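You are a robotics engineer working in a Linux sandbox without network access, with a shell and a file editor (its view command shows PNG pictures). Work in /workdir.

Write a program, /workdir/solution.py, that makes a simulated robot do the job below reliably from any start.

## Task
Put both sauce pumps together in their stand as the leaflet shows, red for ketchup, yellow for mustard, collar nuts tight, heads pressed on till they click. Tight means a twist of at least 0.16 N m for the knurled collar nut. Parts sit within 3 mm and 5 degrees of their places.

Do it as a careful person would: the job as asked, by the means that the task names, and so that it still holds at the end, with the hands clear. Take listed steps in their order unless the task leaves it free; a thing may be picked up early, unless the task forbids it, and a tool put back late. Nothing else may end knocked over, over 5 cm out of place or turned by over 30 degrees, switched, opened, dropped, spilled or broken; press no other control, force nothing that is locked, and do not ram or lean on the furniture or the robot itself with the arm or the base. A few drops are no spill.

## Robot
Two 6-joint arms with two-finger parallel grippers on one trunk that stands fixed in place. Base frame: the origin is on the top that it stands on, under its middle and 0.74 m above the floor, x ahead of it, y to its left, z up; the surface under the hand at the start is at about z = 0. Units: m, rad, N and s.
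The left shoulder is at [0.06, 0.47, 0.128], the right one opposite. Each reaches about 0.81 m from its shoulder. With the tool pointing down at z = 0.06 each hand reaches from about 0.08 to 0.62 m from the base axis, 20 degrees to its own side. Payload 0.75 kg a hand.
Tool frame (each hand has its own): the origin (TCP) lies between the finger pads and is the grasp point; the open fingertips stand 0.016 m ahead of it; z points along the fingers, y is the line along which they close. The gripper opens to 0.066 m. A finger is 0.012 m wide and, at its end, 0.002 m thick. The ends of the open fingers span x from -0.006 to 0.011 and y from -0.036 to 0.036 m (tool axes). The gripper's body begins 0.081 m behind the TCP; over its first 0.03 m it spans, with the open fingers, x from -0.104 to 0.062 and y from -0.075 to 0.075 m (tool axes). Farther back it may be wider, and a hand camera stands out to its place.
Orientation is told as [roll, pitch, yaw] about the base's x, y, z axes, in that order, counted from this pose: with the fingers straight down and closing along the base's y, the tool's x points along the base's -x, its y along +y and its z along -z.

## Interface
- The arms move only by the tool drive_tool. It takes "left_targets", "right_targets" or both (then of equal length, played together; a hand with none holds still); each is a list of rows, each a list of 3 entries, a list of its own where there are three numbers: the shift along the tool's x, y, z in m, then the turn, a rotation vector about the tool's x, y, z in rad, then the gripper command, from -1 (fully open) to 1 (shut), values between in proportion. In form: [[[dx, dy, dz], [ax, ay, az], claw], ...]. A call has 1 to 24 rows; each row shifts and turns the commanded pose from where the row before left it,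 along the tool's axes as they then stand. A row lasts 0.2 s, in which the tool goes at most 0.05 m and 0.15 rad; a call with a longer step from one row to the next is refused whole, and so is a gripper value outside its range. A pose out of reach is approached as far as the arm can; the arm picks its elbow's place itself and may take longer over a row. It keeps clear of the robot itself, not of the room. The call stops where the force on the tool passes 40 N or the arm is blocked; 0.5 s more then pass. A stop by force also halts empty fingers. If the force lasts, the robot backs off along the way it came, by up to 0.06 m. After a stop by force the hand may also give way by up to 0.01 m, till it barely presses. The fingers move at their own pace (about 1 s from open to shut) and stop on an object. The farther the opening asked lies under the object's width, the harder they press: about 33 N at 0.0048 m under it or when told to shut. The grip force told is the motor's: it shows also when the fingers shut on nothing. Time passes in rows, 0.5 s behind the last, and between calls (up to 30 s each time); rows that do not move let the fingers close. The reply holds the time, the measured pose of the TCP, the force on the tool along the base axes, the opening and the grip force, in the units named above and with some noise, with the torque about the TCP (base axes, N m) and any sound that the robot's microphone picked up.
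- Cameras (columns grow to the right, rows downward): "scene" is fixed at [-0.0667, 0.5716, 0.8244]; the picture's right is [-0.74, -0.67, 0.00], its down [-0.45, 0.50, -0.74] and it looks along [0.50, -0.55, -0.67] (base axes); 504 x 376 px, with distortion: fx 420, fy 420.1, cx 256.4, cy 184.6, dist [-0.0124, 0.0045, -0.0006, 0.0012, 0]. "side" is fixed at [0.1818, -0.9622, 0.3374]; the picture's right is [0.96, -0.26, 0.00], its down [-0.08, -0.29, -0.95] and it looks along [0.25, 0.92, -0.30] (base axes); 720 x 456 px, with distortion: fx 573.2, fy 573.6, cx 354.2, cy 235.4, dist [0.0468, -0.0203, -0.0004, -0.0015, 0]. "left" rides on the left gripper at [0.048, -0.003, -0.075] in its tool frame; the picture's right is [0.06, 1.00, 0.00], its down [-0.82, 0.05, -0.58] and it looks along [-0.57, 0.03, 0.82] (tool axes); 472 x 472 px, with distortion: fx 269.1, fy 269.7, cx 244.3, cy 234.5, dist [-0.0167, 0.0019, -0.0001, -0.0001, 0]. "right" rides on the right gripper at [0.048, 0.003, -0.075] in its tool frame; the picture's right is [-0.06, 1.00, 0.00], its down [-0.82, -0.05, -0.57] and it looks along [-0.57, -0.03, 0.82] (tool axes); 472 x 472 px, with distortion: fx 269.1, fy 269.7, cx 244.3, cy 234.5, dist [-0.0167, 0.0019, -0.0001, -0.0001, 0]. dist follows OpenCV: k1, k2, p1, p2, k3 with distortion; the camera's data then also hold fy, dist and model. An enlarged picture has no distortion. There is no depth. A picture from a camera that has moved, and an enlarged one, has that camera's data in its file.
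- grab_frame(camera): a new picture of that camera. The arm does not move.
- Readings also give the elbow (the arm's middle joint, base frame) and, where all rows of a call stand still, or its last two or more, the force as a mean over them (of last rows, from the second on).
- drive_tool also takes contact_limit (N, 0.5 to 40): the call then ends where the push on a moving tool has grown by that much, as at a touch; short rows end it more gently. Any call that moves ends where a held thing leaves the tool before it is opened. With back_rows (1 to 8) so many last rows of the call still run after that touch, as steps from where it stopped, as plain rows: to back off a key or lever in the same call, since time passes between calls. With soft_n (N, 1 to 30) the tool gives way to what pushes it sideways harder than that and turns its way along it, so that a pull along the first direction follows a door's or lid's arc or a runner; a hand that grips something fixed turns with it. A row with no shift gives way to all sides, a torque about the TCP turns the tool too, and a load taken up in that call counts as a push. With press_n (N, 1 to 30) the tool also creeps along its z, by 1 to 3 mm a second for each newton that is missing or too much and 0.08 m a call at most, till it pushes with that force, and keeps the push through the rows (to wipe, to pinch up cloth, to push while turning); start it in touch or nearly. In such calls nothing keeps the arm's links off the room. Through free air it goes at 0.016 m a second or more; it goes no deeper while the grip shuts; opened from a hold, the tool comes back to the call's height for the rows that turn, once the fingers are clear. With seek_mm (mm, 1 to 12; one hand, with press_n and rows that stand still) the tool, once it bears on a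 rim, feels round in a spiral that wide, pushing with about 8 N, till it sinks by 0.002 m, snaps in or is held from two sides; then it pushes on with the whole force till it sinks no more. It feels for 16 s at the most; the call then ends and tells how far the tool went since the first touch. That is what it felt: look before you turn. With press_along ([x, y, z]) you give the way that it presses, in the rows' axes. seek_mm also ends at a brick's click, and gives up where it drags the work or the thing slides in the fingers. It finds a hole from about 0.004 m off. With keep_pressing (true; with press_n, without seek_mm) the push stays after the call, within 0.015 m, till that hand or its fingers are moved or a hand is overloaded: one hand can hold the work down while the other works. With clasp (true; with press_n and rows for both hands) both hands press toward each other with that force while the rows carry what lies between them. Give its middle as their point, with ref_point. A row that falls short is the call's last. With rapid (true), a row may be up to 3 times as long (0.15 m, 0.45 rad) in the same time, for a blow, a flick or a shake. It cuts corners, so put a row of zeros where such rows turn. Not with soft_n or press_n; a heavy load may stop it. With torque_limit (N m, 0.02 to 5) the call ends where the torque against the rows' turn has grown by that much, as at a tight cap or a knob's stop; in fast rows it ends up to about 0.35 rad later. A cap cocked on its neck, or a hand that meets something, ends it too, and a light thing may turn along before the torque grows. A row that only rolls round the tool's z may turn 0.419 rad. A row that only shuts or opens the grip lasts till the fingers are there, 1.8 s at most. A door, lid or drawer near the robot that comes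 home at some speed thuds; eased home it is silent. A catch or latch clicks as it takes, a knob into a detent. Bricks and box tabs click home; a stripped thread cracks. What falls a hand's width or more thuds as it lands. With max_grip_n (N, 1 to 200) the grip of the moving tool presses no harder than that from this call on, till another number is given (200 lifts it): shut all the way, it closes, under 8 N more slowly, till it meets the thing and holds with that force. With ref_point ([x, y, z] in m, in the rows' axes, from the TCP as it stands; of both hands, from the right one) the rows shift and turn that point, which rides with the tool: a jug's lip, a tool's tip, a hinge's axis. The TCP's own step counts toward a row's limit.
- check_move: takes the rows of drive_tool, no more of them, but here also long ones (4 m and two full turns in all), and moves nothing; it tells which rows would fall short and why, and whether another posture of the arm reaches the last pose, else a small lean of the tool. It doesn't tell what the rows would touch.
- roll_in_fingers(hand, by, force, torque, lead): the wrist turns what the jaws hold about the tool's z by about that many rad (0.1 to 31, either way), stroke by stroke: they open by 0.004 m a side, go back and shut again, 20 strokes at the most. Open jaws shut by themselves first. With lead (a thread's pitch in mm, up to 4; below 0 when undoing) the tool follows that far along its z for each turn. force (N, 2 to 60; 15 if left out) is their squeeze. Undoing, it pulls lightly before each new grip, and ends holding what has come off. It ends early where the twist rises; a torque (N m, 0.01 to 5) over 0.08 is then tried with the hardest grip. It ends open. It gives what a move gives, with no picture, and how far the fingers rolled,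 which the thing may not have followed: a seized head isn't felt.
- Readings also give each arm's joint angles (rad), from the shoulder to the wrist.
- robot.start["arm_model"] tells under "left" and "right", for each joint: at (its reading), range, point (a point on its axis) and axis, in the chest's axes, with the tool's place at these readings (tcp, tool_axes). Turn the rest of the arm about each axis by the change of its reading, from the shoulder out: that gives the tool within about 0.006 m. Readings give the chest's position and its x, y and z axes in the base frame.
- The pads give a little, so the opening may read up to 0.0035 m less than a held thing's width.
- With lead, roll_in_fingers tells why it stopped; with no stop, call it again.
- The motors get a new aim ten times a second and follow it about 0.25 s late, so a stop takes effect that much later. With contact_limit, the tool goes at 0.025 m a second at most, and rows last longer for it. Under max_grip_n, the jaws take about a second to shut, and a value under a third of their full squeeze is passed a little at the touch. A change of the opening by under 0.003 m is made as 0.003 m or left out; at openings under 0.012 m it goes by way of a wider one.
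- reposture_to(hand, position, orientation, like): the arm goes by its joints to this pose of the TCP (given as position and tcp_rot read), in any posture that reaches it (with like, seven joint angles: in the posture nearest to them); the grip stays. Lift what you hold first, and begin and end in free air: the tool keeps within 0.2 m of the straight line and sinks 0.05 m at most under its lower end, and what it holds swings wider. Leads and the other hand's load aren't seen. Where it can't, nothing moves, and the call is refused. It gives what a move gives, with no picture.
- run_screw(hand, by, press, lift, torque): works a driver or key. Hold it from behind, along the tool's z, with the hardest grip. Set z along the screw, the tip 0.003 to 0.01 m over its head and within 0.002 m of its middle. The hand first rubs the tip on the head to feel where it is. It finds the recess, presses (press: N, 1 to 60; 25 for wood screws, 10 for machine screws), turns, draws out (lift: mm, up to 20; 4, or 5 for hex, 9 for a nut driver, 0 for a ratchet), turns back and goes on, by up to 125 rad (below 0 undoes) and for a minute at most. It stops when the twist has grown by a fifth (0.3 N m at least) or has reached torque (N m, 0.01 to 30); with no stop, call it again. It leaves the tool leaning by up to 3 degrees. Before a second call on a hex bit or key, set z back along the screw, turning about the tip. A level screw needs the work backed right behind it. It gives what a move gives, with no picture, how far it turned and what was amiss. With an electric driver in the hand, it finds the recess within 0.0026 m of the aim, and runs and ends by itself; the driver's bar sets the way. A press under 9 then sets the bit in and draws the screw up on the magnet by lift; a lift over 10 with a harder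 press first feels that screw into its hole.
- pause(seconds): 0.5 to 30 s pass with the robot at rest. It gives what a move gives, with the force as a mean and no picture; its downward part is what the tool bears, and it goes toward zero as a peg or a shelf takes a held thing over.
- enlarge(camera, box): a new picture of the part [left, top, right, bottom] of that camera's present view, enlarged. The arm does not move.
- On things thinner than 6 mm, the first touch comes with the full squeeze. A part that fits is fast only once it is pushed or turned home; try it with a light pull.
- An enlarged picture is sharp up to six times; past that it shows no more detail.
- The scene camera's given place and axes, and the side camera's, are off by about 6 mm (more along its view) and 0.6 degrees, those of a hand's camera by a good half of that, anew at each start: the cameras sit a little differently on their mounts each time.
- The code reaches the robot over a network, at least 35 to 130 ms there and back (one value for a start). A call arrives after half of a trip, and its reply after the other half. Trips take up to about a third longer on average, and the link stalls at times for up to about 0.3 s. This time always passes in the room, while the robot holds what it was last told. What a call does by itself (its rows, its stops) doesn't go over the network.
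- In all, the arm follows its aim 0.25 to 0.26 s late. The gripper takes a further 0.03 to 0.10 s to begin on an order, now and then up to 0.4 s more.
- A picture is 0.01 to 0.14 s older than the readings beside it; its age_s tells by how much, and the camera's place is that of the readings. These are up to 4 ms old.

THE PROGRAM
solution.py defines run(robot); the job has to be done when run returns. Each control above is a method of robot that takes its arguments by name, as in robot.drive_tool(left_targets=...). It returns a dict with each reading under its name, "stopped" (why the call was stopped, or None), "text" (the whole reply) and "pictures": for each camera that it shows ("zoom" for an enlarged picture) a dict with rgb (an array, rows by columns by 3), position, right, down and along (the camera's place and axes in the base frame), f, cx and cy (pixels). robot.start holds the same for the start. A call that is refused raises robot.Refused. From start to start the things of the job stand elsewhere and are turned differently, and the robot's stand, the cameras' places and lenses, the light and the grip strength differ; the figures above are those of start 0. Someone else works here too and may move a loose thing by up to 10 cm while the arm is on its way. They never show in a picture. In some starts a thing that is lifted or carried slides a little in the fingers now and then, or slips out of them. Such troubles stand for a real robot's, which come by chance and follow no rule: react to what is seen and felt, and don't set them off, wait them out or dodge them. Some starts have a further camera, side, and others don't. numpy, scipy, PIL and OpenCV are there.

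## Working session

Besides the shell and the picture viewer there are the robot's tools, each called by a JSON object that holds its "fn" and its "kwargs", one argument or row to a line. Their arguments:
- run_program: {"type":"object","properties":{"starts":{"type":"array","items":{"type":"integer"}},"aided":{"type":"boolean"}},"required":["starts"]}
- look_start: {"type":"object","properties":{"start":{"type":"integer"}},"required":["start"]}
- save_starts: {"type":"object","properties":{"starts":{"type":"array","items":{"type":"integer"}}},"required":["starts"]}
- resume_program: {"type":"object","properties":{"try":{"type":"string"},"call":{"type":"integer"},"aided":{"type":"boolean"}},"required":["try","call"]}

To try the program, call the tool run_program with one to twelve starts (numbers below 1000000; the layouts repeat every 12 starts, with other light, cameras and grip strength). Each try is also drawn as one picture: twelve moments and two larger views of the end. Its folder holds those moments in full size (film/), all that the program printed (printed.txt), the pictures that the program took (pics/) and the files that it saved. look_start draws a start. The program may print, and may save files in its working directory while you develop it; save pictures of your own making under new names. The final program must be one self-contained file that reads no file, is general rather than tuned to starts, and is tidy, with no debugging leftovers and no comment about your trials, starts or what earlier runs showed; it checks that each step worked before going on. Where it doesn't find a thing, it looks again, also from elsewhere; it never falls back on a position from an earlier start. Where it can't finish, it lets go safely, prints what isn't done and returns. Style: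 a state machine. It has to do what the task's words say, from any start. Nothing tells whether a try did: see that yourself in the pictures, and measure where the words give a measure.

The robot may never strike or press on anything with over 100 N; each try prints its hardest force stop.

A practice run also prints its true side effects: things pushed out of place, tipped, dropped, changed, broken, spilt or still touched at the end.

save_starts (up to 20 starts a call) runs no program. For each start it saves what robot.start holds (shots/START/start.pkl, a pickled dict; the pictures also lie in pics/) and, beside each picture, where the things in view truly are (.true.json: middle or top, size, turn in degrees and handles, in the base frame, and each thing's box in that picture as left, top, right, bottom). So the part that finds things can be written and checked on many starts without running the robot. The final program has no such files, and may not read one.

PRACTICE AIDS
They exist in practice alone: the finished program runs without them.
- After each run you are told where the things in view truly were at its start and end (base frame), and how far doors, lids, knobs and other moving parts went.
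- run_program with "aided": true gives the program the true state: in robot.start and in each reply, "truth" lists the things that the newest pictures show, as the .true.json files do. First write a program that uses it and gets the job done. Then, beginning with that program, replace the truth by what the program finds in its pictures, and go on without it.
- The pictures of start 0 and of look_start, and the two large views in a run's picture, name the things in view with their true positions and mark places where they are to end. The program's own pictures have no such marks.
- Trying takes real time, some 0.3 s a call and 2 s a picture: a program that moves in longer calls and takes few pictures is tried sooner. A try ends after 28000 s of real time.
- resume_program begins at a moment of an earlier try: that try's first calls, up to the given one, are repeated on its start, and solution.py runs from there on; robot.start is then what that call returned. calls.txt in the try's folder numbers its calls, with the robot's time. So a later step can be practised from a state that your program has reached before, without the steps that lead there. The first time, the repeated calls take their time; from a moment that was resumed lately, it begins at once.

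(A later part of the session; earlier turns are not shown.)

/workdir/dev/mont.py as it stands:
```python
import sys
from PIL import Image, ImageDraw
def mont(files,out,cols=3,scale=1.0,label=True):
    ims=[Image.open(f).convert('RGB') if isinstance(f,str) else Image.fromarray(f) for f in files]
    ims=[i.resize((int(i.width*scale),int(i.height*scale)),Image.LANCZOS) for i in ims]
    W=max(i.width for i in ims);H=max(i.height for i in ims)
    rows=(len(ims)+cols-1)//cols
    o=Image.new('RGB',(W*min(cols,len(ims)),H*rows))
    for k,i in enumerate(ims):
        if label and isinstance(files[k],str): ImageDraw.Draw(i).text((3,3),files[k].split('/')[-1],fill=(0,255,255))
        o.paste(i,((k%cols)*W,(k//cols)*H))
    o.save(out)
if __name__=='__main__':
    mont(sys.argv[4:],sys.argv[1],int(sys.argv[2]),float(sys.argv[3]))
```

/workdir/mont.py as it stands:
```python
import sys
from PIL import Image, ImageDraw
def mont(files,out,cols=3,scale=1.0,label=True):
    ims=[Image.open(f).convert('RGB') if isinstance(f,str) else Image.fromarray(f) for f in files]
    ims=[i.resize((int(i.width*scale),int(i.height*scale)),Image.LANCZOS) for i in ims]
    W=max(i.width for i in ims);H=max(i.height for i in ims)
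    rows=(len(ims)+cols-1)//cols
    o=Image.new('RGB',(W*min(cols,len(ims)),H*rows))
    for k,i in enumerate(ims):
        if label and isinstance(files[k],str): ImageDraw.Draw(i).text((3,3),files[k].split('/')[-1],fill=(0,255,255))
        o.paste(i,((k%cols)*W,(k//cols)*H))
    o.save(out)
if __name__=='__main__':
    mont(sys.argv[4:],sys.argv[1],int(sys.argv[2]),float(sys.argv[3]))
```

```bash
cd /workdir && cat src/60_arm.py src/70_cell.py src/80_planner.py
```

```text
# ---------------------------------------------------------------- one arm

class Arm:
    """Moves one arm by its joints, against their friction, and knows where its tool truly is."""

    ERRORS = spread(*[2 * DEG] * 3, *[4 * DEG] * 3, *[0.004, 0.006, 0.02, 0.02], *[2 * MM] * 3, *[0.4 * DEG] * 3)
    STRAY = loose(0.7 * MM, 0.15 * DEG)
    MOUNT = spread(3.5 * MM, 3.5 * MM, 5.5 * MM, 0.5 * DEG, 0.5 * DEG, 0.5 * DEG)
    SAG = np.array([0, 0.0033, 0.0005, 0.003, 0.003, 0])
    FRICTION = np.array([0.0018, 0.003, 0.002, 0.002, 0.002, 0.0015])
    FRICTION_BY_LOAD = 0.0013
    OPEN = 66 * MM

    def __init__(self, robot, atlas, side):
        self.robot, self.atlas, self.side = robot, atlas, side
        start = robot.start
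        self.chain = Chain(start["arm_model"][side], np.array(start["chest position"]))
        self.errors = np.zeros(22)
        self.at = atlas.enrol(self, np.pad(self.ERRORS, (0, 6)) + np.pad(self.STRAY, (16, 0)))
        self.joints = np.array(start[side + "_joint angles"])[self.chain.used]
        self.read(start)
        picture = start["pictures"][side]
        self.lens = Lens(picture)
        self.mount = inv(self.chain.forward(self.joints)) @ picture_pose(picture)
        self.camera = Body(atlas, self, self.mount, self.MOUNT)
        self.command, self.claw, self.held = self.joints.copy(), -1.0, None
        self.way, self.slip = np.zeros(6), -self.SAG * self.chain.loads(self.joints)

    # Where the tool truly is.

    def read(self, reply):
        self.reply, self.opening = reply, reply[self.side + "_grip_width"]
        axes = Rotation.from_euler("xyz", reply[self.side + "_tcp_rot"]).as_matrix() @ DOWN
        self.place(np.array(reply[self.side + "_joint angles"])[self.chain.used], pose(reply[self.side + "_position"], axes))

    def place(self, near, reading):
        """Takes the joints next to near that give this reading of the tool's pose."""
        joints = near + np.linalg.lstsq(self.chain.slope(near), between(self.chain.forward(near), reading), 0.01)[0]
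        way = norm(joints - self.joints)
        keep = math.exp(-way / 0.5) * (0.93 if way > 0.003 else 1)
        self.atlas.fade(slice(self.at.stop - 6, self.at.stop), keep, self.STRAY * (1 - keep ** 2))
        self.errors[16:] *= keep
        self.joints = joints
        self.pose = self.tool_at(joints)

    def absorb(self, step):
        self.errors += step
        self.pose = self.tool_at(self.joints)

    def bend(self, joints):
        return self.errors[:6] + self.chain.loads(joints) * np.r_[0, self.errors[6:10], 0]

    def drift(self, frame):
        return lever(frame[:3, 3] - self.chain.shoulder) @ self.errors[10:16] + self.errors[16:]

    def tool_at(self, joints):
        frame = self.chain.forward(joints + self.bend(joints))
        return nudge(frame, self.drift(frame))

    def joints_for(self, goal):
        """The joint readings that put the tool truly at goal; None where the arm can't work."""
        joints = self.chain.inverse(nudge(goal, -self.drift(goal)))
        if joints is None:
            return None
        joints = joints - self.bend(joints)
        return joints if self.chain.allows(joints) else None

    def slope(self):
        by_joint = self.chain.slope(self.joints + self.bend(self.joints))
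        slope = np.zeros((6, len(self.atlas.cov)))
        slope[:, self.at] = np.c_[by_joint, (by_joint * self.chain.loads(self.joints))[:, 1:5],
                                  lever(self.pose[:3, 3] - self.chain.shoulder), np.eye(6)]
        return slope

    def picture(self, box=None):
        """A view of this part of the hand camera's picture."""
        box = [0, 0, *self.lens.size] if box is None else box
        picture = self.robot.enlarge(camera=self.side, box=[int(edge) for edge in box])["pictures"]["zoom"]
        self.place(self.joints, picture_pose(picture) @ inv(self.mount))
        return View(picture)

    # Moving.  A joint trails its command by its sag and by its friction, which acts against its way.

    def lag(self, joints):
        loads = self.chain.loads(joints)
        return self.slip + self.SAG * loads - self.way * (self.FRICTION + self.FRICTION_BY_LOAD * abs(loads))

    def call(self, rows, **options):
        for first in range(0, len(rows), 24):
            self.read(self.robot.drive_tool(**{self.side + "_targets": rows[first:first + 24]}, **options))
            if self.reply["stopped"]:
                self.anchor()
                raise Trouble(f"the {self.side} arm was stopped: {self.reply['stopped']}")

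    def anchor(self):
        """After the robot has changed the command by itself: takes the command from the readings."""
        self.command = self.joints - self.lag(self.joints)

    def rows_to(self, command, pace):
        """Rows that take the command there along a line in the joints, easing in and out."""
        probes = [self.chain.forward(self.command + (command - self.command) * k / 8) for k in range(9)]
        hops = np.array([between(a, b) for a, b in zip(probes, probes[1:])])
        count = math.ceil(12 * max(np.linalg.norm(hops[:, :3], axis=1).max() / pace,
                                   np.linalg.norm(hops[:, 3:], axis=1).max() / (3 * pace), 0.01))
        share = np.linspace(0, 1, count + 1)
        frames = [self.chain.forward(self.command + (command - self.command) * s) for s in share ** 2 * (3 - 2 * share)]
        self.command = command
        hops = [inv(a) @ b for a, b in zip(frames, frames[1:])]
        return [[hop[:3, 3].tolist(), rotvec(hop).tolist(), self.claw] for hop in hops]

    def still(self, count):
        return [[[0.0] * 3, [0.0] * 3, self.claw]] * count

    def drive(self, path, pace=0.02, learn=0.7):
        """Moves through these joint readings, and learns from how far it then trails."""
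        rows = []
        for last, joints in zip([self.joints] + path, path):
            self.way = np.clip(self.way + (joints - last) / 0.002, -1, 1)
            rows += self.rows_to(joints - self.lag(joints), pace)
        self.call(rows + self.still(1))
        self.slip += learn * (self.joints - self.command - self.lag(self.joints))

    def line_to(self, goal, pitch=0.015):
        """Joint readings along the straight way to goal."""
        step = between(self.pose, goal)
        count = max(1, math.ceil(norm(step[:3]) / pitch), math.ceil(norm(step[3:]) / 0.2))
        path = [self.joints_for(nudge(self.pose, step * (k + 1) / count)) for k in range(count)]
        if any(joints is None for joints in path):
            raise Trouble(f"the {self.side} arm can't reach there")
        return path

    def move(self, goal, within=3 * MM, tries=4, point=(0, 0, 0)):
        """Goes straight to goal and corrects till this point of the tool is that near sideways."""
        for attempt in range(tries + 1):
            miss, turn = apply(goal, point) - apply(self.pose, point), between(self.pose, goal)[3:]
            level, square = abs(miss[2]) < within + 0.7 * MM, norm(turn) < 0.3 * DEG + 5 * within
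            if norm(miss[:2]) < within and level and square or attempt == tries:
                return norm(miss[:2])
            axes = self.pose[:3, :3] if square and norm(miss) < 4 * MM else goal[:3, :3]
            self.drive(self.line_to(pose(apply(goal, point) - axes @ point, axes)))

    def lower(self, goal, strides, point=(0, 0, 0), give=4 * MM):
        """Goes down on goal's plumb line by these strides; stops where it stays behind by give.

        Returns the height of this point of the tool over its place at goal."""
        def offset():
            return apply(self.pose, point) - apply(goal, point)

        aim, trim = offset()[2], np.zeros(3)
        for stride in strides:
            before, aim = offset()[2], aim - stride
            self.drive(self.line_to(shifted(goal, Z * aim + trim)), pace=0.008, learn=0.0)
            if before - offset()[2] > 0.6 * stride:
                trim = np.clip(trim - offset() * (0.6, 0.6, 0), -3 * MM, 3 * MM)
            if offset()[2] - aim > give:
                break
        height = offset()[2]
        self.drive([self.joints], learn=0.0)
        return height

    def open_to(self, opening):
        self.claw = float(np.clip(1 - 2 * opening / self.OPEN, -1, 1))
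        self.call(self.still(3))

    def shut(self, force):
        self.claw = 1.0
        self.call(self.still(4), max_grip_n=force)
# ---------------------------------------------------------------- looking at the things

class Eyes:
    """Corrects the atlas from the hand cameras' pictures."""

    SURE = 0.5

    def __init__(self, atlas, things):
        self.atlas, self.things = atlas, things

    def visible(self, arm, thing, lens):
        """The thing's edge points and tangents that this lens of the arm's camera shows."""
        eye, frame = arm.camera.pose[:3, 3], thing.pose
        points, tangents = thing.shape.edges(apply(inv(frame), eye))
        placed = apply(frame, points)
        seen = lens.shows(apply(inv(arm.camera.pose), placed))
        fingers = Shape()
        fingers.boxes = hand_boxes(arm.opening)[:2 * len(FINGER_SLABS)]
        for shape, at in [(other.shape, other.pose) for other in self.things] + [(fingers, arm.pose)]:
            back = inv(at)
            seen[seen] = ~shape.hides(apply(back, placed[seen]), apply(back, eye))
        return points[seen], tangents[seen]

    def frame_box(self, arm, things):
        """The square part of the picture that holds these things, wherever they may be."""
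        low, high = [], []
        for thing in things:
            points, tangents = self.visible(arm, thing, arm.lens)
            if len(points):
                frame, slope = thing.seen_from(arm.camera)
                spots, _, slopes = arm.lens.trace(frame, points, tangents)
                margin = 6 + 2.5 * np.sqrt(np.einsum("nij,jk,nik->ni", slopes, self.atlas.doubt(slope), slopes))
                low.append((spots - margin).min(0))
                high.append((spots + margin).max(0))
        if not low:
            return None
        low, high = np.clip(np.min(low, 0), 0, None), np.minimum(np.max(high, 0), arm.lens.size)
        side = int(np.clip(max(high - low), arm.lens.size.min() / 4, arm.lens.size.min()))
        corner = np.clip((low + high - side) / 2, 0, arm.lens.size - side).astype(int)
        return [*corner, *(corner + side)]

    def fit(self, view, arm, thing):
        """The thing's fit to the view and the slope of its pose; None if too little of it shows."""
        points, tangents = self.visible(arm, thing, view)
        if len(points) < 14:
            return None, None
        frame, slope = thing.seen_from(arm.camera)
        fit = Fit(view, frame, self.atlas.doubt(slope), points, tangents)
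        return (fit, slope) if len(points) > min(2 * fit.blur, 55) else (None, None)

    def check(self, view, arm, thing):
        """True, with the atlas corrected, if the thing is found; False if not; None if out of sight."""
        fit, slope = self.fit(view, arm, thing)
        if fit is None:
            return None
        if fit.quality < self.SURE + min(0.004 * fit.blur, 0.15) - (0.12 if thing.kind == "spring" else 0):
            return False
        self.atlas.correct(slope, fit.information, fit.pull)
        return True

    def look(self, arm, things, frame=None):
        """Checks the things in one picture, enlarged round those in frame."""
        view = arm.picture(self.frame_box(arm, frame or things))
        return {thing: self.check(view, arm, thing) for thing in things}

    def calibrate(self, arm, views):
        """Finds the camera's place on the hand from the open fingers, which stay dark in all these views."""
        brightest = np.max([view.rgb for view in views], 0)
        view = View({"rgb": brightest, "f": views[0].focal, "cx": views[0].centre[0], "cy": views[0].centre[1]})
        shape = finger_shape(arm.opening)
        frame, slope = Body.seen_from(arm, arm.camera)
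        seen = view.shows(apply(frame, shape.points))
        fit = Fit(view, frame, self.atlas.doubt(slope), shape.points[seen], shape.tangents[seen])
        if fit.quality > self.SURE:
            self.atlas.correct(slope, fit.information, fit.pull)
        return fit.quality > self.SURE
# ---------------------------------------------------------------- choosing grips and ways

class Handling(NamedTuple):
    """How one kind of part is held and set in (mm, N, degrees)."""
    tips: float
    width: float
    squeeze: float
    steepest: float
    top: float
    entry: float
    turns: int


HANDLING = {
    "jar": Handling(tips=52, width=3, squeeze=30, steepest=30, top=80, entry=32.5, turns=4),
    "lid": Handling(tips=13, width=36, squeeze=20, steepest=30, top=27, entry=7, turns=4),
    "barrel": Handling(tips=96, width=28, squeeze=25, steepest=30, top=104, entry=90, turns=24),
    "ball": Handling(tips=1, width=14, squeeze=10, steepest=60, top=14, entry=0, turns=24),
    "spring": Handling(tips=38, width=19.5, squeeze=10, steepest=60, top=56, entry=35, turns=24),
    "piston": Handling(tips=58, width=11.6, squeeze=20, steepest=60, top=88, entry=25, turns=24),
    "nut": Handling(tips=7, width=46, squeeze=20, steepest=30, top=26, entry=85, turns=24),
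    "head": Handling(tips=6, width=31.5, squeeze=25, steepest=30, top=24, entry=12, turns=1),
}
PAD = np.array([2, 0, 10]) * MM
POLE = np.concatenate([circle(16) * (0.055 if z < 0.09 else 0.03) + Z * z for z in steps(0, 0.6, 0.02)])


def grips(kind):
    """Tool poses in the part's frame, with their tilts."""
    handling = HANDLING[kind]
    if kind == "jar":
        holds = [(rot(Z * k * 90 * DEG) @ Y * 36 * MM, (k + flip) * 90 * DEG) for k in range(4) for flip in (0, 2)]
    else:
        holds = [(0 * Z, k * 15 * DEG) for k in range(24) if kind != "head" or 3 <= k % 12 <= 9]
    for tilt in np.arange(0, handling.steepest + 1, 10) * DEG:
        height = 7 if kind == "ball" else handling.tips + 6 * math.cos(tilt) + 6 * math.sin(tilt)
        for point, azimuth in holds:
            axes = tool_axes(azimuth, tilt)
            yield pose(point + Z * height * MM - axes @ PAD, axes), tilt


def gap(points, boxes):
    """The least distance from these points to these boxes, up to 5 cm; below zero inside."""
    points = points[((points > boxes[:, 0].min(0) - 0.05) & (points < boxes[:, 1].max(0) + 0.05)).all(1)]
    return float((abs(points[:, None] - boxes.mean(1)) - (boxes[:, 1] - boxes[:, 0]) / 2).max(2).min(initial=0.05))


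def corners(boxes):
    return np.concatenate([grid(*box.T) for box in boxes])


class Space:
    """What a hand, and the part that it carries, must keep clear of."""

    def __init__(self, things, opening, part=None, in_tool=None):
        self.cloud = np.concatenate([apply(thing.pose, thing.shape.cloud) for thing in things if thing is not part] + [POLE])
        self.bodies = [(np.eye(4), hand_boxes(opening))]
        if in_tool is not None:
            self.bodies.append((in_tool, part.shape.bounds()))
        self.corners = np.concatenate([apply(frame, corners(boxes)) for frame, boxes in self.bodies])

    def gap(self, tool):
        table = apply(tool, self.corners)[:, 2].min()
        return min([table] + [gap(apply(inv(tool @ frame), self.cloud), boxes) for frame, boxes in self.bodies])

    def cost(self, arm, tool, rise):
        """How awkward it is to come straight down to this tool pose from so far above."""
        cost = 0.0
        for height in (rise, 0.0):
            joints = arm.joints_for(shifted(tool, Z * height))
            if joints is None:
                return math.inf
            cost += (max(0, arm.chain.stretch(joints) - 0.92) / 0.04) ** 2 + 0.1 * joints[5] ** 2 + 0.3 * joints[3] ** 2
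        least = min(self.gap(shifted(tool, Z * height)) for height in steps(0, rise, 0.025))
        return cost + (max(0, 0.012 - least) / 0.005) ** 2 if least > 0.5 * MM else math.inf

    def passable(self, arm, start, end, ends):
        """Whether the line between these joints keeps clear, the more so the farther from the way's ends."""
        count = 2 + int(abs((end - start) * (0.6, 0.6, 0.45, 0.3, 0.3, 0.15)).sum() / 0.02)
        for share in sorted(np.linspace(0, 1, count), key=lambda s: abs(s - 0.5)):
            tool = arm.tool_at(start + (end - start) * share)
            need = min([0.025] + [least + 0.3 * norm(between(tool, at) * (1, 1, 1, 0.1, 0.1, 0.1)) for at, least in ends])
            if self.gap(tool) < need:
                return False
        return True

    def route(self, arm, goal):
        """Joint readings that lead to goal clear of everything."""
        start, end = arm.joints, arm.joints_for(goal)
        if end is None:
            raise Trouble(f"the {arm.side} arm can't reach there")
        ends = [(at, self.gap(at) - 2 * MM) for at in (arm.pose, goal)]
        if self.passable(arm, start, end, ends):
            return [end]
        random = np.random.default_rng(0)

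        def stops(near, leg):
            found = []
            for _ in range(150):
                lift, back, side = random.uniform(0, 1, 3) * (0.2, 0.25, 0.3) * random.uniform(0.2, 1)
                tool = arm.tool_at(near + ((start + end) / 2 - near) * random.uniform(0, 1) ** 2)
                inward = unit((arm.chain.shoulder - tool[:3, 3]) * (1, 1, 0))
                joints = arm.joints_for(shifted(tool, Z * lift + inward * back + np.cross(Z, inward) * side * random.uniform(-1, 1)))
                if joints is not None:
                    found.append(joints)
            found.sort(key=lambda joints: norm(joints - start) + norm(joints - end))
            return list(itertools.islice((joints for joints in found if self.passable(arm, *leg(joints), ends)), 12))

        firsts = stops(start, lambda joints: (start, joints))
        for first in firsts:
            if self.passable(arm, first, end, ends):
                return [first, end]
        for first, second in itertools.product(firsts, stops(end, lambda joints: (joints, end))):
            if self.passable(arm, first, second, ends):
                return [first, second, end]
        raise Trouble(f"no clear way for the {arm.side} arm")


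def wide(kind):
    """The opening with which the fingers go round a part."""
    return min(Arm.OPEN, (HANDLING[kind].width + 20) * MM)


def hover(kind):
    """How far above its grip the hand waits and looks."""
    return max(HANDLING[kind].top - HANDLING[kind].tips + 18, 35) * MM


def turned(goal, kind):
    """All poses of the part that count as being at goal."""
    return [goal @ flat(yaw=2 * math.pi * k / HANDLING[kind].turns) for k in range(HANDLING[kind].turns)]


def best_grip(things, arm, part, start, goal, entry):
    """Cost, grip at start and grip at goal for one arm to move the part; a ball may turn in between."""
    kind = part.kind
    space, known = Space(things, wide(kind), part), {}

    def delivery(grip):
        costs = []
        for frame in turned(goal, kind):
            key = tuple(np.round(frame @ grip, 4).ravel())
            if key not in known:
                known[key] = space.cost(arm, frame @ grip, entry + 0.015)
            costs.append(known[key])
        return min(costs)

    def steep(tilt):
        return (tilt / (15 * DEG)) ** 2

    best = (math.inf, None, None)
    if kind == "ball":
        costs = [[(space.cost(arm, at @ grip, hover(kind)) + steep(tilt) / 4, grip) for grip, tilt in grips(kind)] for at in (start, goal)]
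        (taking, first), (giving, second) = (min(options, key=lambda option: option[0]) for options in costs)
        return taking + giving, first, second
    for grip, tilt in grips(kind):
        if steep(tilt) < best[0]:
            cost = steep(tilt) + space.cost(arm, start @ grip, hover(kind))
            if cost < best[0]:
                best = min(best, (cost + delivery(grip), grip, grip), key=lambda option: option[0])
    return best
```

```bash
cd /workdir && cat dev/dbg.py dev/t4.py dev/off.py
```

```text
# ---- development hooks
import pickle, time, os
np.set_printoptions(precision=1, suppress=True, linewidth=200)
U6 = np.r_[[1000] * 3, [1 / DEG] * 3]
LOG = open('log.txt', 'w', buffering=1)
def say(*a): print(*a, file=LOG)
class D: n = 0; ov = None; view = None; moves = []; calls = 0; robot = None; truth = {}; save = True
def flush():
    if D.ov is not None and D.save:
        os.makedirs('ov', exist_ok=True); cv2.imwrite('ov/%03d.jpg' % D.n, D.ov[..., ::-1], [1, 88])
    D.ov = None
_init = Fit.__init__
def _fit(self, view, frame, cov, points, tangents):
    t = time.time(); _init(self, view, frame, cov, points, tangents)
    if D.view is not view:
        flush(); D.n += 1; D.view = view; D.ov = cv2.resize(view.rgb.astype(np.uint8), None, fx=1.5, fy=1.5, interpolation=cv2.INTER_CUBIC)
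    if D.ov is not None:
        for f, c, r in ((frame, (255, 0, 255), 4), (nudge(frame, self.step), (0, 255, 255) if self.quality > Eyes.SURE else (0, 0, 255), 7)):
            for u in view.project(apply(f, points)): cv2.circle(D.ov, tuple(int(v) for v in np.round(((u + .5) * 1.5 - .5) * 8)), r, c, -1, cv2.LINE_AA, 3)
    D.last = 'n%d q%.2f b%.0f s%.1f %s' % (len(points), self.quality, self.blur, self.surprise, self.step * U6)
Fit.__init__ = _fit
_efit = Eyes.fit
def _efit2(self, view, arm, thing):
    r = _efit(self, view, arm, thing)
    say('  ov%03d c%d %s x%.1f %-13s' % (D.n, D.calls, arm.side[0], view.focal / 269, thing.name), D.last if r[0] else 'unseen')
    return r
Eyes.fit = _efit2
class Spy:
    def __init__(s, r): D.robot = s; s.r = r; s.start = r.start; s.Refused = r.Refused; s.note(r.start)
    def note(s, r):
        if r.get('truth'):
            t = r['truth']; D.truth = t['things'] if isinstance(t, dict) and 'things' in t else t
    def __getattr__(s, k):
        f = getattr(s.r, k)
        def g(**a):
            D.calls += 1; r = f(**a); s.note(r)
            if k not in ('enlarge', 'grab_frame'): D.moves.append((D.calls, k, a, {x: y for x, y in r.items() if x not in ('pictures', 'truth')}))
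            return r
        return g
_drive = Arm.drive
DR = []
def _drive2(self, path, *a, **k):
    b = self.joints.copy(); l = self.slip.copy(); _drive(self, path, *a, **k)
    DR.append((D.calls, self.side, b, path, self.command.copy(), self.joints.copy(), l, self.chain.loads(self.joints)))
    say('    c%d %s drive %s miss %s lag %s xyz %s' % (D.calls, self.side[0], np.round((path[-1] - b) * 1e3).astype(int), np.round((self.joints - path[-1]) * 1e3).astype(int), np.round((self.joints - self.command) * 1e3).astype(int), between(self.tool_at(path[-1]), self.pose)[:3] * 1e3))
Arm.drive = _drive2
def finish():
    flush(); pickle.dump((D.moves, DR), open('moves.pkl', 'wb'))
import io
class _P(pickle.Pickler):
    def persistent_id(s, o):
        if o is D.robot: return 'robot'
        if isinstance(o, type) and globals().get(o.__name__) is o: return 'class:' + o.__name__
        for k, v in SHAPES.items():
            if o is v: return 'shape:' + k
class _U(pickle.Unpickler):
    def persistent_load(s, p): return D.robot if p == 'robot' else SHAPES[p[6:]] if p.startswith('shape:') else globals()[p[6:]]
def checkpoint(job, tag=''):
    for a in job.arms.values(): a.reply = {k: v for k, v in a.reply.items() if k not in ('pictures', 'truth')}
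    with open('ck_%04d.pkl' % D.calls, 'wb') as f: _P(f).dump(job)
    say('CHECKPOINT', D.calls, tag, 'real %.0f' % (time.time() - T0))
def restore(run, call):
    D.calls = call
    return _U(open('/workdir/runs/%s/ck_%04d.pkl' % (run, call), 'rb')).load()
T0 = time.time()
SEAT = dict(jar=('stand', BAY_FLOOR), lid=('jar', 73), barrel=('lid', -63), ball=('barrel', 5), spring=('barrel', 19), piston=('barrel', 75), nut=('lid', 17), head=('piston', 76))
class Job:
    def __init__(self, robot):
        self.robot, self.atlas, self.things = robot, Atlas(), []
        self.arms = {s: Arm(robot, self.atlas, s) for s in ('left', 'right')}
        self.eyes = Eyes(self.atlas, self.things); self.done = {}
    def add(self, *a): self.things.append(Thing(self.atlas, *a)); return self.things[-1]
    def space(self, arm): return Space(self.things, arm.opening, arm.held, arm.held and arm.held.local)
    def travel(self, arm, goal): arm.drive(self.space(arm).route(arm, goal), pace=0.04)
    def pick(self, arm, part, grip):
        h = HANDLING[part.kind]; say('PICK', part.name, arm.side, 'tilt', math.acos(-grip[2, 2]) / DEG)
        arm.open_to(wide(part.kind))
        self.travel(arm, shifted(part.pose @ grip, Z * hover(part.kind)))
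        self.eyes.look(arm, part.lineage(), [part])
        arm.move(shifted(part.pose @ grip, Z * (h.top - h.tips + 3) * MM), 1.5 * MM, 2, PAD)
        self.eyes.look(arm, part.lineage(), [part])
        say('miss', arm.move(part.pose @ grip, 1.2 * MM, 4, PAD))
        self.eyes.look(arm, part.lineage(), [part])
        arm.shut(h.squeeze); say('width', arm.opening * 1e3, arm.reply[arm.side + '_grip_force'])
        local = inv(arm.pose) @ part.pose; step = between(local, inv(grip)); say('off', step * U6)
        part.settle(arm, nudge(local, step * (0, 1, 0, 1, 0, 1)), spread(1 * MM, .5 * MM, 1 * MM, 2 * DEG, 2 * DEG, 2 * DEG)); arm.held = part
        arm.move(shifted(arm.pose, Z * 35 * MM), 5 * MM, 1)
        self.eyes.look(arm, [part]); say('inhand', between(inv(grip), part.local) * U6, 'width', arm.opening * 1e3)
    def place(self, arm, part, seat, local, depth):
        h = HANDLING[part.kind]; say('PLACE', part.name)
        space = Space(self.things, wide(part.kind), part)
        upright = lambda: seat.pose @ local if seat else local
        turn = min(turned(np.eye(4), part.kind), key=lambda t: space.cost(arm, upright() @ t @ inv(part.local), depth + .015))
        goal = lambda: upright() @ turn @ inv(part.local)
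        high = next(x for x in (.035, .025, .015) if arm.joints_for(shifted(goal(), Z * (depth + x))) is not None)
        self.travel(arm, shifted(goal(), Z * (depth + high)))
        part.loosen(loose(.5 * MM, 1 * DEG))
        watch = (seat.lineage() if seat else []) + [part]
        self.eyes.look(arm, watch)
        for i in range(4):
            m = arm.move(shifted(goal(), Z * (depth + 4 * MM)), .6 * MM, 4, part.local[:3, 3])
            self.eyes.look(arm, watch, watch[-2:])
            miss = (part.pose - upright())[:3, 3]; say('align', m * 1e3, miss * 1e3, 'lean', lean(part.pose) / DEG)
            if norm(miss[:2]) < .8 * MM: break
        return goal, turn
    def release(self, arm, part, seat):
        arm.open_to(min(wide(part.kind), arm.opening + 12 * MM))
        part.settle(seat, inv(seat.pose) @ part.pose if seat else part.pose, loose(1 * MM, 2 * DEG)); arm.held = None
        if part.kind in ('ball', 'spring'): part.settle(seat, flat(z=SEAT[part.kind][1] * MM), loose(.1 * MM, .1 * DEG))
        if part.kind == 'piston': part.loosen(spread(0, 0, 5 * MM, 0, 0, 0))
        arm.move(shifted(arm.pose, Z * hover(part.kind)), 5 * MM, 1)
        self.eyes.look(arm, part.lineage()); say('released', part.local[:3, 3] * 1e3, lean(part.local) / DEG, heading(part.local[:3, 0]) / DEG)
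        self.truth()
    def truth(self):
        for t in D.truth:
            if np.hypot(t['centre'][0] - .385, t['centre'][1] + .144) < .09: say('   T', t['name'], np.array(t['centre']) * 1e3, t.get('yaw'), t.get('tilt'))
    def install(self, part, colour):
        arm = self.arms['right']; k = part.kind; h = HANDLING[k]
        seat = self.done[SEAT[k][0], colour]; local = flat(z=SEAT[k][1] * MM) if k != 'jar' else flat(BAY_X[colour] * MM, BAY_Y * MM, BAY_FLOOR * MM)
        depth = h.entry * MM; stop = dict(ball=106, spring=69).get(k)
        if stop: local = flat(z=stop * MM); depth = (104 - stop) * MM if k == 'spring' else 0
        if k == 'piston': depth = .029
        if k == 'nut': depth = (self.done['piston', colour].pose - seat.pose @ local)[2, 3] + .088
        if k == 'head': local = inv(seat.pose) @ pose(apply(seat.pose, local[:3, 3]), self.things[0].pose[:3, :3])
        cost, grip, grip2 = best_grip(self.things, arm, part, part.pose, seat.pose @ local, depth)
        self.pick(arm, part, grip)
        if k == 'ball': part.settle(arm, inv(grip2), loose(1 * MM, .1 * DEG))
        goal, turn = self.place(arm, part, seat, local, depth)
        if k != 'ball':
            left = (part.pose - seat.pose @ local)[2, 3]
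            strides = [.004] * 3; rest = left - .012 - .003
            if rest > .002: n = math.ceil(rest / .015); strides += [rest / n] * n
            if not stop: strides += [.003] * 7
            n0 = len(D.moves)
            say('height', arm.lower(goal(), strides, part.local[:3, 3]) * 1e3)
            for c, _, _, r in D.moves[n0:]: say('      F', c, r['right_position'], r['right_force'], [l for l in r['text'].split('\n') if not l.startswith(('left', 'right', 'chest', 't:'))])
            self.eyes.look(arm, seat.lineage() + [part], [seat, part]); say('inhand', between(inv(grip), part.local) * U6, 'at', (inv(seat.pose) @ part.pose)[:3, 3] * 1e3)
        self.done[k, colour] = part
        if k in ('nut', 'head'): return
        self.release(arm, part, seat)
        if stop: part.settle(seat, flat(z=SEAT[k][1] * MM), loose(.1 * MM, .1 * DEG))
        self.things[0].loosen(on_table(1 * MM, .5 * DEG) * np.array([1, 1, 0, 0, 0, 1]))
def run(robot):
    robot = Spy(robot)
    try: go(robot)
    finally: finish()
def go(robot):
    job = Job(robot); add = job.add; r = math.radians; c = on_table(2 * MM, 2 * DEG); P = {}
    stand = add('stand', 'stand', None, flat(.375, -.144, 0, r(-85)), c); job.done['stand', 'yellow'] = stand
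    add('leaflet', 'leaflet', None, flat(.5665, -.279, 0, r(-94.2)), c)
    add('jar', 'jar L', None, flat(.378, .032, 0, r(-84)), c); P['jar'] = add('jar', 'jar R', None, flat(.391, -.323, 0, r(-77)), c)
    add('lid', 'lid L', None, flat(.213, .03, 0, r(-100)), c); P['lid'] = add('lid', 'lid R', None, flat(.191, -.341, 0, r(-76)), c)
    add('nut', 'nut L', None, flat(.366, .139), c); P['nut'] = add('nut', 'nut R', None, flat(.365, -.489), c)
    for n, f in (('L', flat(.508, .196, 0, r(-85))), ('R', flat(.502, -.486, 0, r(91)))):
        rack = add('rack', 'rack ' + n, None, f @ flat(.066), c)
        for k, x, z in (('barrel', -66, 5), ('spring', -16, 5), ('piston', 30, 5), ('ball', 74, 15)): P[k] = add(k, k + ' ' + n, rack, flat(x * MM, 0, z * MM), loose(.5 * MM, 1 * DEG))
    arm = job.arms['right']; views = []
    for x, y, z, az, t in [(.38, -.25, .28, 0, 0), (.33, -.1, .26, 40, 0), (.25, -.35, .28, 120, 0), (.4, -.4, .28, -20, 0)]:
        arm.drive([arm.joints_for(pose((x, y, z), tool_axes(az * DEG, t * DEG)))], pace=.04)
        v = arm.picture(); views.append(v)
        for th in job.things: job.eyes.check(v, arm, th)
    say('calib', job.eyes.calibrate(arm, views), D.last)
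    job.P = P
    for k in ('jar', 'lid', 'barrel', 'ball', 'spring', 'piston', 'nut'): job.install(P[k], 'yellow'); checkpoint(job, k)
    roll(job, 6.3, 15, .2, 2)
def roll(job, by, force, torque, lead):
    arm = job.arms['right']
    r = job.robot.roll_in_fingers(hand='right', by=by, force=force, torque=torque, lead=lead); arm.read(r); say(r['stopped'], '\n'.join(l for l in r['text'].split('\n') if not l.startswith(('left', 'chest'))))
    arm.picture(); job.truth()
import glob,json,pickle,sys,os,time
sys.path.insert(0,'/workdir')
exec('\n\n'.join(open(f).read() for f in sorted(glob.glob('/workdir/src/*.py'))))
from PIL import Image
from mont import mont
np.set_printoptions(precision=1,suppress=True,linewidth=200)
U6 = np.r_[[1000] * 3, [1 / DEG] * 3]
def load(f):
    d=json.load(open(f[:-4]+'.json')); d['rgb']=np.array(Image.open(f).convert('RGB')); return d
class Fake:
    def __init__(s,n): s.start=pickle.load(open(f'/workdir/shots/{n}/start.pkl','rb'))
def show(arm,pic):
    reading=picture_pose(pic)@inv(arm.mount); arm.place(arm.chain.inverse(reading),reading); return View(pic)
def scene0(atlas):
    things=[]
    def add(kind, name, parent, local, cov): things.append(Thing(atlas, kind, name, parent, local, cov)); return things[-1]
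    r = math.radians; c = on_table(1 * MM, 1 * DEG)
    add('stand', 'stand', None, flat(.375, -.144, 0, r(-85)), c)
    add('jar', 'jar L', None, flat(.378, .032, 0, r(-84)), c); add('jar', 'jar R', None, flat(.391, -.323, 0, r(-77)), c)
    add('lid', 'lid L', None, flat(.213, .03, 0, r(-100)), c); add('lid', 'lid R', None, flat(.191, -.341, 0, r(-76)), c)
    add('nut', 'nut L', None, flat(.366, .139), c); add('nut', 'nut R', None, flat(.365, -.489), c)
    add('head', 'head L', None, flat(.2, .165, 0, r(-80)) @ flat(0, .0215), c)
    for n, f in (('L', flat(.508, .196, 0, r(-85))), ('R', flat(.502, -.486, 0, r(91)))):
        rack = add('rack', 'rack ' + n, None, f @ flat(.066), c)
        for k, x, z in (('barrel', -66, 5), ('spring', -16, 5), ('piston', 30, 5), ('ball', 74, 15)): add(k, k + ' ' + n, rack, flat(x * MM, 0, z * MM), loose(.5 * MM, 1 * DEG))
    return things
```

```bash
cd /workdir && sed -n '/PICK jar/,/PICK barrel/p' runs/012_start0/log.txt | cut -c1-200 | grep -v "drive" | head -120
```

```text
PICK jar R right tilt 0.0
  ov006 c12 r x1.9 jar R         n143 q0.77 b7 s1.2 [ 0.9  0.1 -0.5  0.   0.2  0.2]
  ov007 c14 r x1.8 jar R         n134 q0.69 b3 s1.3 [0.1 0.  0.1 0.  0.2 0.2]
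miss 0.0003625519978830672
  ov008 c16 r x1.6 jar R         n100 q0.73 b4 s1.1 [ 0.2  0.2 -0.5 -0.   0.1  0.1]
width 2.1 32.8
off [ 0.4 -0.4 -0.7 -0.  -0.3 -0.3]
  ov009 c19 r x1.6 jar R         n69 q0.77 b20 s0.7 [ 0.1 -0.5  0.4 -0.4 -0.4 -0. ]
inhand [-0.2  0.1  1.2  0.3 -0.1  0.2] width 2.1
PLACE jar R
  ov010 c21 r x1.7 stand         n112 q0.85 b3 s1.1 [ 0.5  0.3  0.4 -0.2  0.   0.1]
  ov010 c21 r x1.7 jar R         n69 q0.79 b11 s1.0 [ 0.3 -0.3  0.3  0.5  0.5  0.2]
  ov011 c23 r x1.6 stand         n90 q0.79 b3 s0.5 [ 0.   0.2 -0.  -0.1  0.1  0. ]
  ov011 c23 r x1.6 jar R         n71 q0.81 b3 s0.5 [-0.  -0.2  0.3  0.1  0.  -0. ]
align 0.4827636739585063 [ 0.5  0.2 37.1] lean 0.24229780361740724
height -0.6264984779730809
      F 24 [0.3978, -0.2341, 0.1109] [0.5, 0.7, 2.6] []
      F 25 [0.3963, -0.2335, 0.1061] [0.9, 1.2, 2.2] []
      F 26 [0.397, -0.233, 0.1029] [0.4, 0.5, 2.5] []
      F 27 [0.3971, -0.2328, 0.0911] [2.2, 0.6, 2.3] []
      F 28 [0.3962, -0.2336, 0.0808] [1.4, -0.5, 3.1] []
      F 29 [0.3962, -0.2336, 0.0774] [0.7, 0.3, 1.7] []
      F 30 [0.3968, -0.2332, 0.0766] [0.2, 0.4, 4.9] []
      F 31 [0.397, -0.2331, 0.0764] [-1.6, -0.1, 12.8] []
      F 32 [0.397, -0.233, 0.0764] [0.3, 1.3, 9.3] []
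  ov012 c33 r x1.5 stand         n82 q0.73 b4 s0.6 [ 0.3 -0.1  0.1  0.1  0.1  0. ]
  ov012 c33 r x1.5 jar R         n71 q0.72 b2 s0.9 [-0.  -0.2  0.4  0.1  0.1 -0.1]
inhand [-0.1  0.4  2.2 -0.3  0.4 -0. ] at [55.9 10.3  7.8]
  ov013 c36 r x1.6 stand         n136 q0.82 b3 s0.4 [ 0.1  0.1 -0.1  0.1 -0.  -0. ]
  ov013 c36 r x1.6 jar R         n129 q0.79 b13 s1.9 [ 0.1  0.8 -1.9  0.  -0.  -0.5]
released [55.9 10.1  9.4] 0.3975382911912635 -0.08214667437161179
   T pump stand [ 375. -144.   21.] -85.0 0
   T sauce jar [ 390. -199.   49.] -85.0 0
CHECKPOINT 36 jar real 60
PICK lid R right tilt 0.0
  ov014 c39 r x1.8 lid R         n153 q0.90 b5 s0.9 [ 0.4  0.1 -0.3 -0.  -0.1 -0.2]
  ov015 c41 r x1.7 lid R         n146 q0.91 b3 s0.5 [ 0.   0.1 -0.1 -0.  -0.1 -0.1]
miss 0.0003005182131160999
  ov016 c43 r x1.5 lid R         n141 q0.93 b3 s0.5 [-0.  -0.2 -0.2  0.  -0.  -0. ]
width 34.9 18.9
off [ 0.7 -0.   0.4  0.3  0.1  0.1]
  ov017 c46 r x1.5 lid R         n130 q0.90 b6 s0.2 [ 0.1  0.  -0.1 -0.   0.1  0.1]
inhand [-0.8  0.1 -0.4 -0.2 -0.1  0. ] width 34.9
PLACE lid R
  ov018 c48 r x1.3 stand         n190 q0.83 b3 s1.0 [ 0.2  0.1  0.3  0.2  0.  -0. ]
  ov018 c48 r x1.3 jar R         unseen
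  ov018 c48 r x1.3 lid R         n130 q0.87 b3 s0.2 [-0.  -0.   0.   0.1 -0.1 -0.1]
  ov019 c51 r x1.5 stand         n93 q0.80 b2 s0.5 [ 0.2 -0.2  0.1  0.1  0.   0. ]
  ov019 c51 r x1.5 jar R         unseen
  ov019 c51 r x1.5 lid R         n130 q0.90 b1 s0.4 [ 0.   0.  -0.  -0.1  0.   0. ]
align 0.5414378702709468 [-0.5 -0.2 10.9] lean 0.3444118072656984
height 3.988799049448613
      F 52 [0.3944, -0.1951, 0.1165] [1.1, 1.4, 3.0] []
      F 53 [0.3951, -0.1953, 0.1144] [2.5, 2.1, 9.7] []
      F 54 [0.3944, -0.195, 0.113] [0.4, 0.9, 13.9] []
      F 55 [0.3942, -0.1949, 0.113] [-3.5, -3.3, 6.9] []
  ov020 c56 r x1.5 stand         n84 q0.81 b2 s0.5 [-0.1 -0.2  0.2  0.   0.  -0. ]
  ov020 c56 r x1.5 jar R         n27 q0.96 b2 s3.0 [ 0.4 -0.4 -1.7 -0.2 -0.1  0. ]
  ov020 c56 r x1.5 lid R         n130 q0.45 b1 s2.2 [ 0.   0.3 -0.4  0.1 -0.1 -0. ]
inhand [-0.8  0.  -0.4 -0.1 -0.1  0. ] at [-0.3  2.5 76.3]
  ov021 c59 r x1.4 stand         n215 q0.84 b2 s1.0 [-0.1  0.4  0.1  0.1  0.1  0. ]
  ov021 c59 r x1.4 jar R         n58 q0.85 b1 s2.6 [ 0.1 -0.1 -0.8 -0.4 -0.1 -0.1]
  ov021 c59 r x1.4 lid R         n148 q0.54 b5 s5.3 [-4.7 -0.4 -1.1 -2.9 -3.9 -2. ]
released [ 1.7  3.6 76.7] 5.876561521088124 -0.21062939657010446
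   T pump stand [ 375. -144.   21.] -85.0 0
   T sauce jar [ 391. -200.   49.] -85.0 0
   T jar lid [ 394. -200.   99.] -85.0 6
CHECKPOINT 59 lid real 101
PICK barrel R right tilt 0.0
```

```bash
cd /workdir && mkdir -p v && python3 mont.py v/a.png 2 0.9 runs/012_start0/ov/018.jpg runs/012_start0/ov/019.jpg runs/012_start0/ov/020.jpg runs/012_start0/ov/021.jpg; cat mont.py; sed -n '/PLACE lid/,/CHECKPOINT/p' runs/012_start0/log.txt | grep drive
```

```text
import sys
from PIL import Image, ImageDraw
def mont(files,out,cols=3,scale=1.0,label=True):
    ims=[Image.open(f).convert('RGB') if isinstance(f,str) else Image.fromarray(f) for f in files]
    ims=[i.resize((int(i.width*scale),int(i.height*scale)),Image.LANCZOS) for i in ims]
    W=max(i.width for i in ims);H=max(i.height for i in ims)
    rows=(len(ims)+cols-1)//cols
    o=Image.new('RGB',(W*min(cols,len(ims)),H*rows))
    for k,i in enumerate(ims):
        if label and isinstance(files[k],str): ImageDraw.Draw(i).text((3,3),files[k].split('/')[-1],fill=(0,255,255))
        o.paste(i,((k%cols)*W,(k//cols)*H))
    o.save(out)
if __name__=='__main__':
    mont(sys.argv[4:],sys.argv[1],int(sys.argv[2]),float(sys.argv[3]))
    c47 r drive [ -106   665 -1084    -1   419    43] miss [  2   2 -11   2  10  -3] lag [ 3  4 -1 -1  7 -4] xyz [-0.2  1.5  2.5]
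    c49 r drive [  -3   24   80    0 -102    2] miss [ 0 -3 -1  0  4  2] lag [  2   1 -12  -1  12  -1] xyz [-0.6 -0.3  1.6]
    c50 r drive [ 0  3  1  0 -4  0] miss [ 1  1 -1 -1  3  2] lag [  3   3 -12  -3  14   0] xyz [-0.5 -0.1 -0.2]
    c52 r drive [  0   4   7  -1 -13  -2] miss [-1  1 -3  0  1  2] lag [  2   3 -15  -2  14   3] xyz [0.8 0.2 0.6]
    c53 r drive [  1   1  14   0 -14  -1] miss [-1 -2 -6 -5  1 -1] lag [  1   1 -18  -7  14   1] xyz [2.  0.1 2.5]
    c54 r drive [  1   6  14   5 -13   1] miss [ 1 -7 -7 -5  4 -2] lag [  2  -5 -18 -11  17   0] xyz [1.3 0.4 5.1]
    c55 r drive [0 0 0 0 0 0] miss [0 0 0 0 0 0] lag [  2   2 -12  -6  13   2] xyz [-0.2  0.1  0. ]
    c58 r drive [  0 -27 -80   0 107  -2] miss [ 0 -1  7  0 -5  4] lag [ 1 24  8 -6  4  7] xyz [-0.6 -0.3 -1.4]
```

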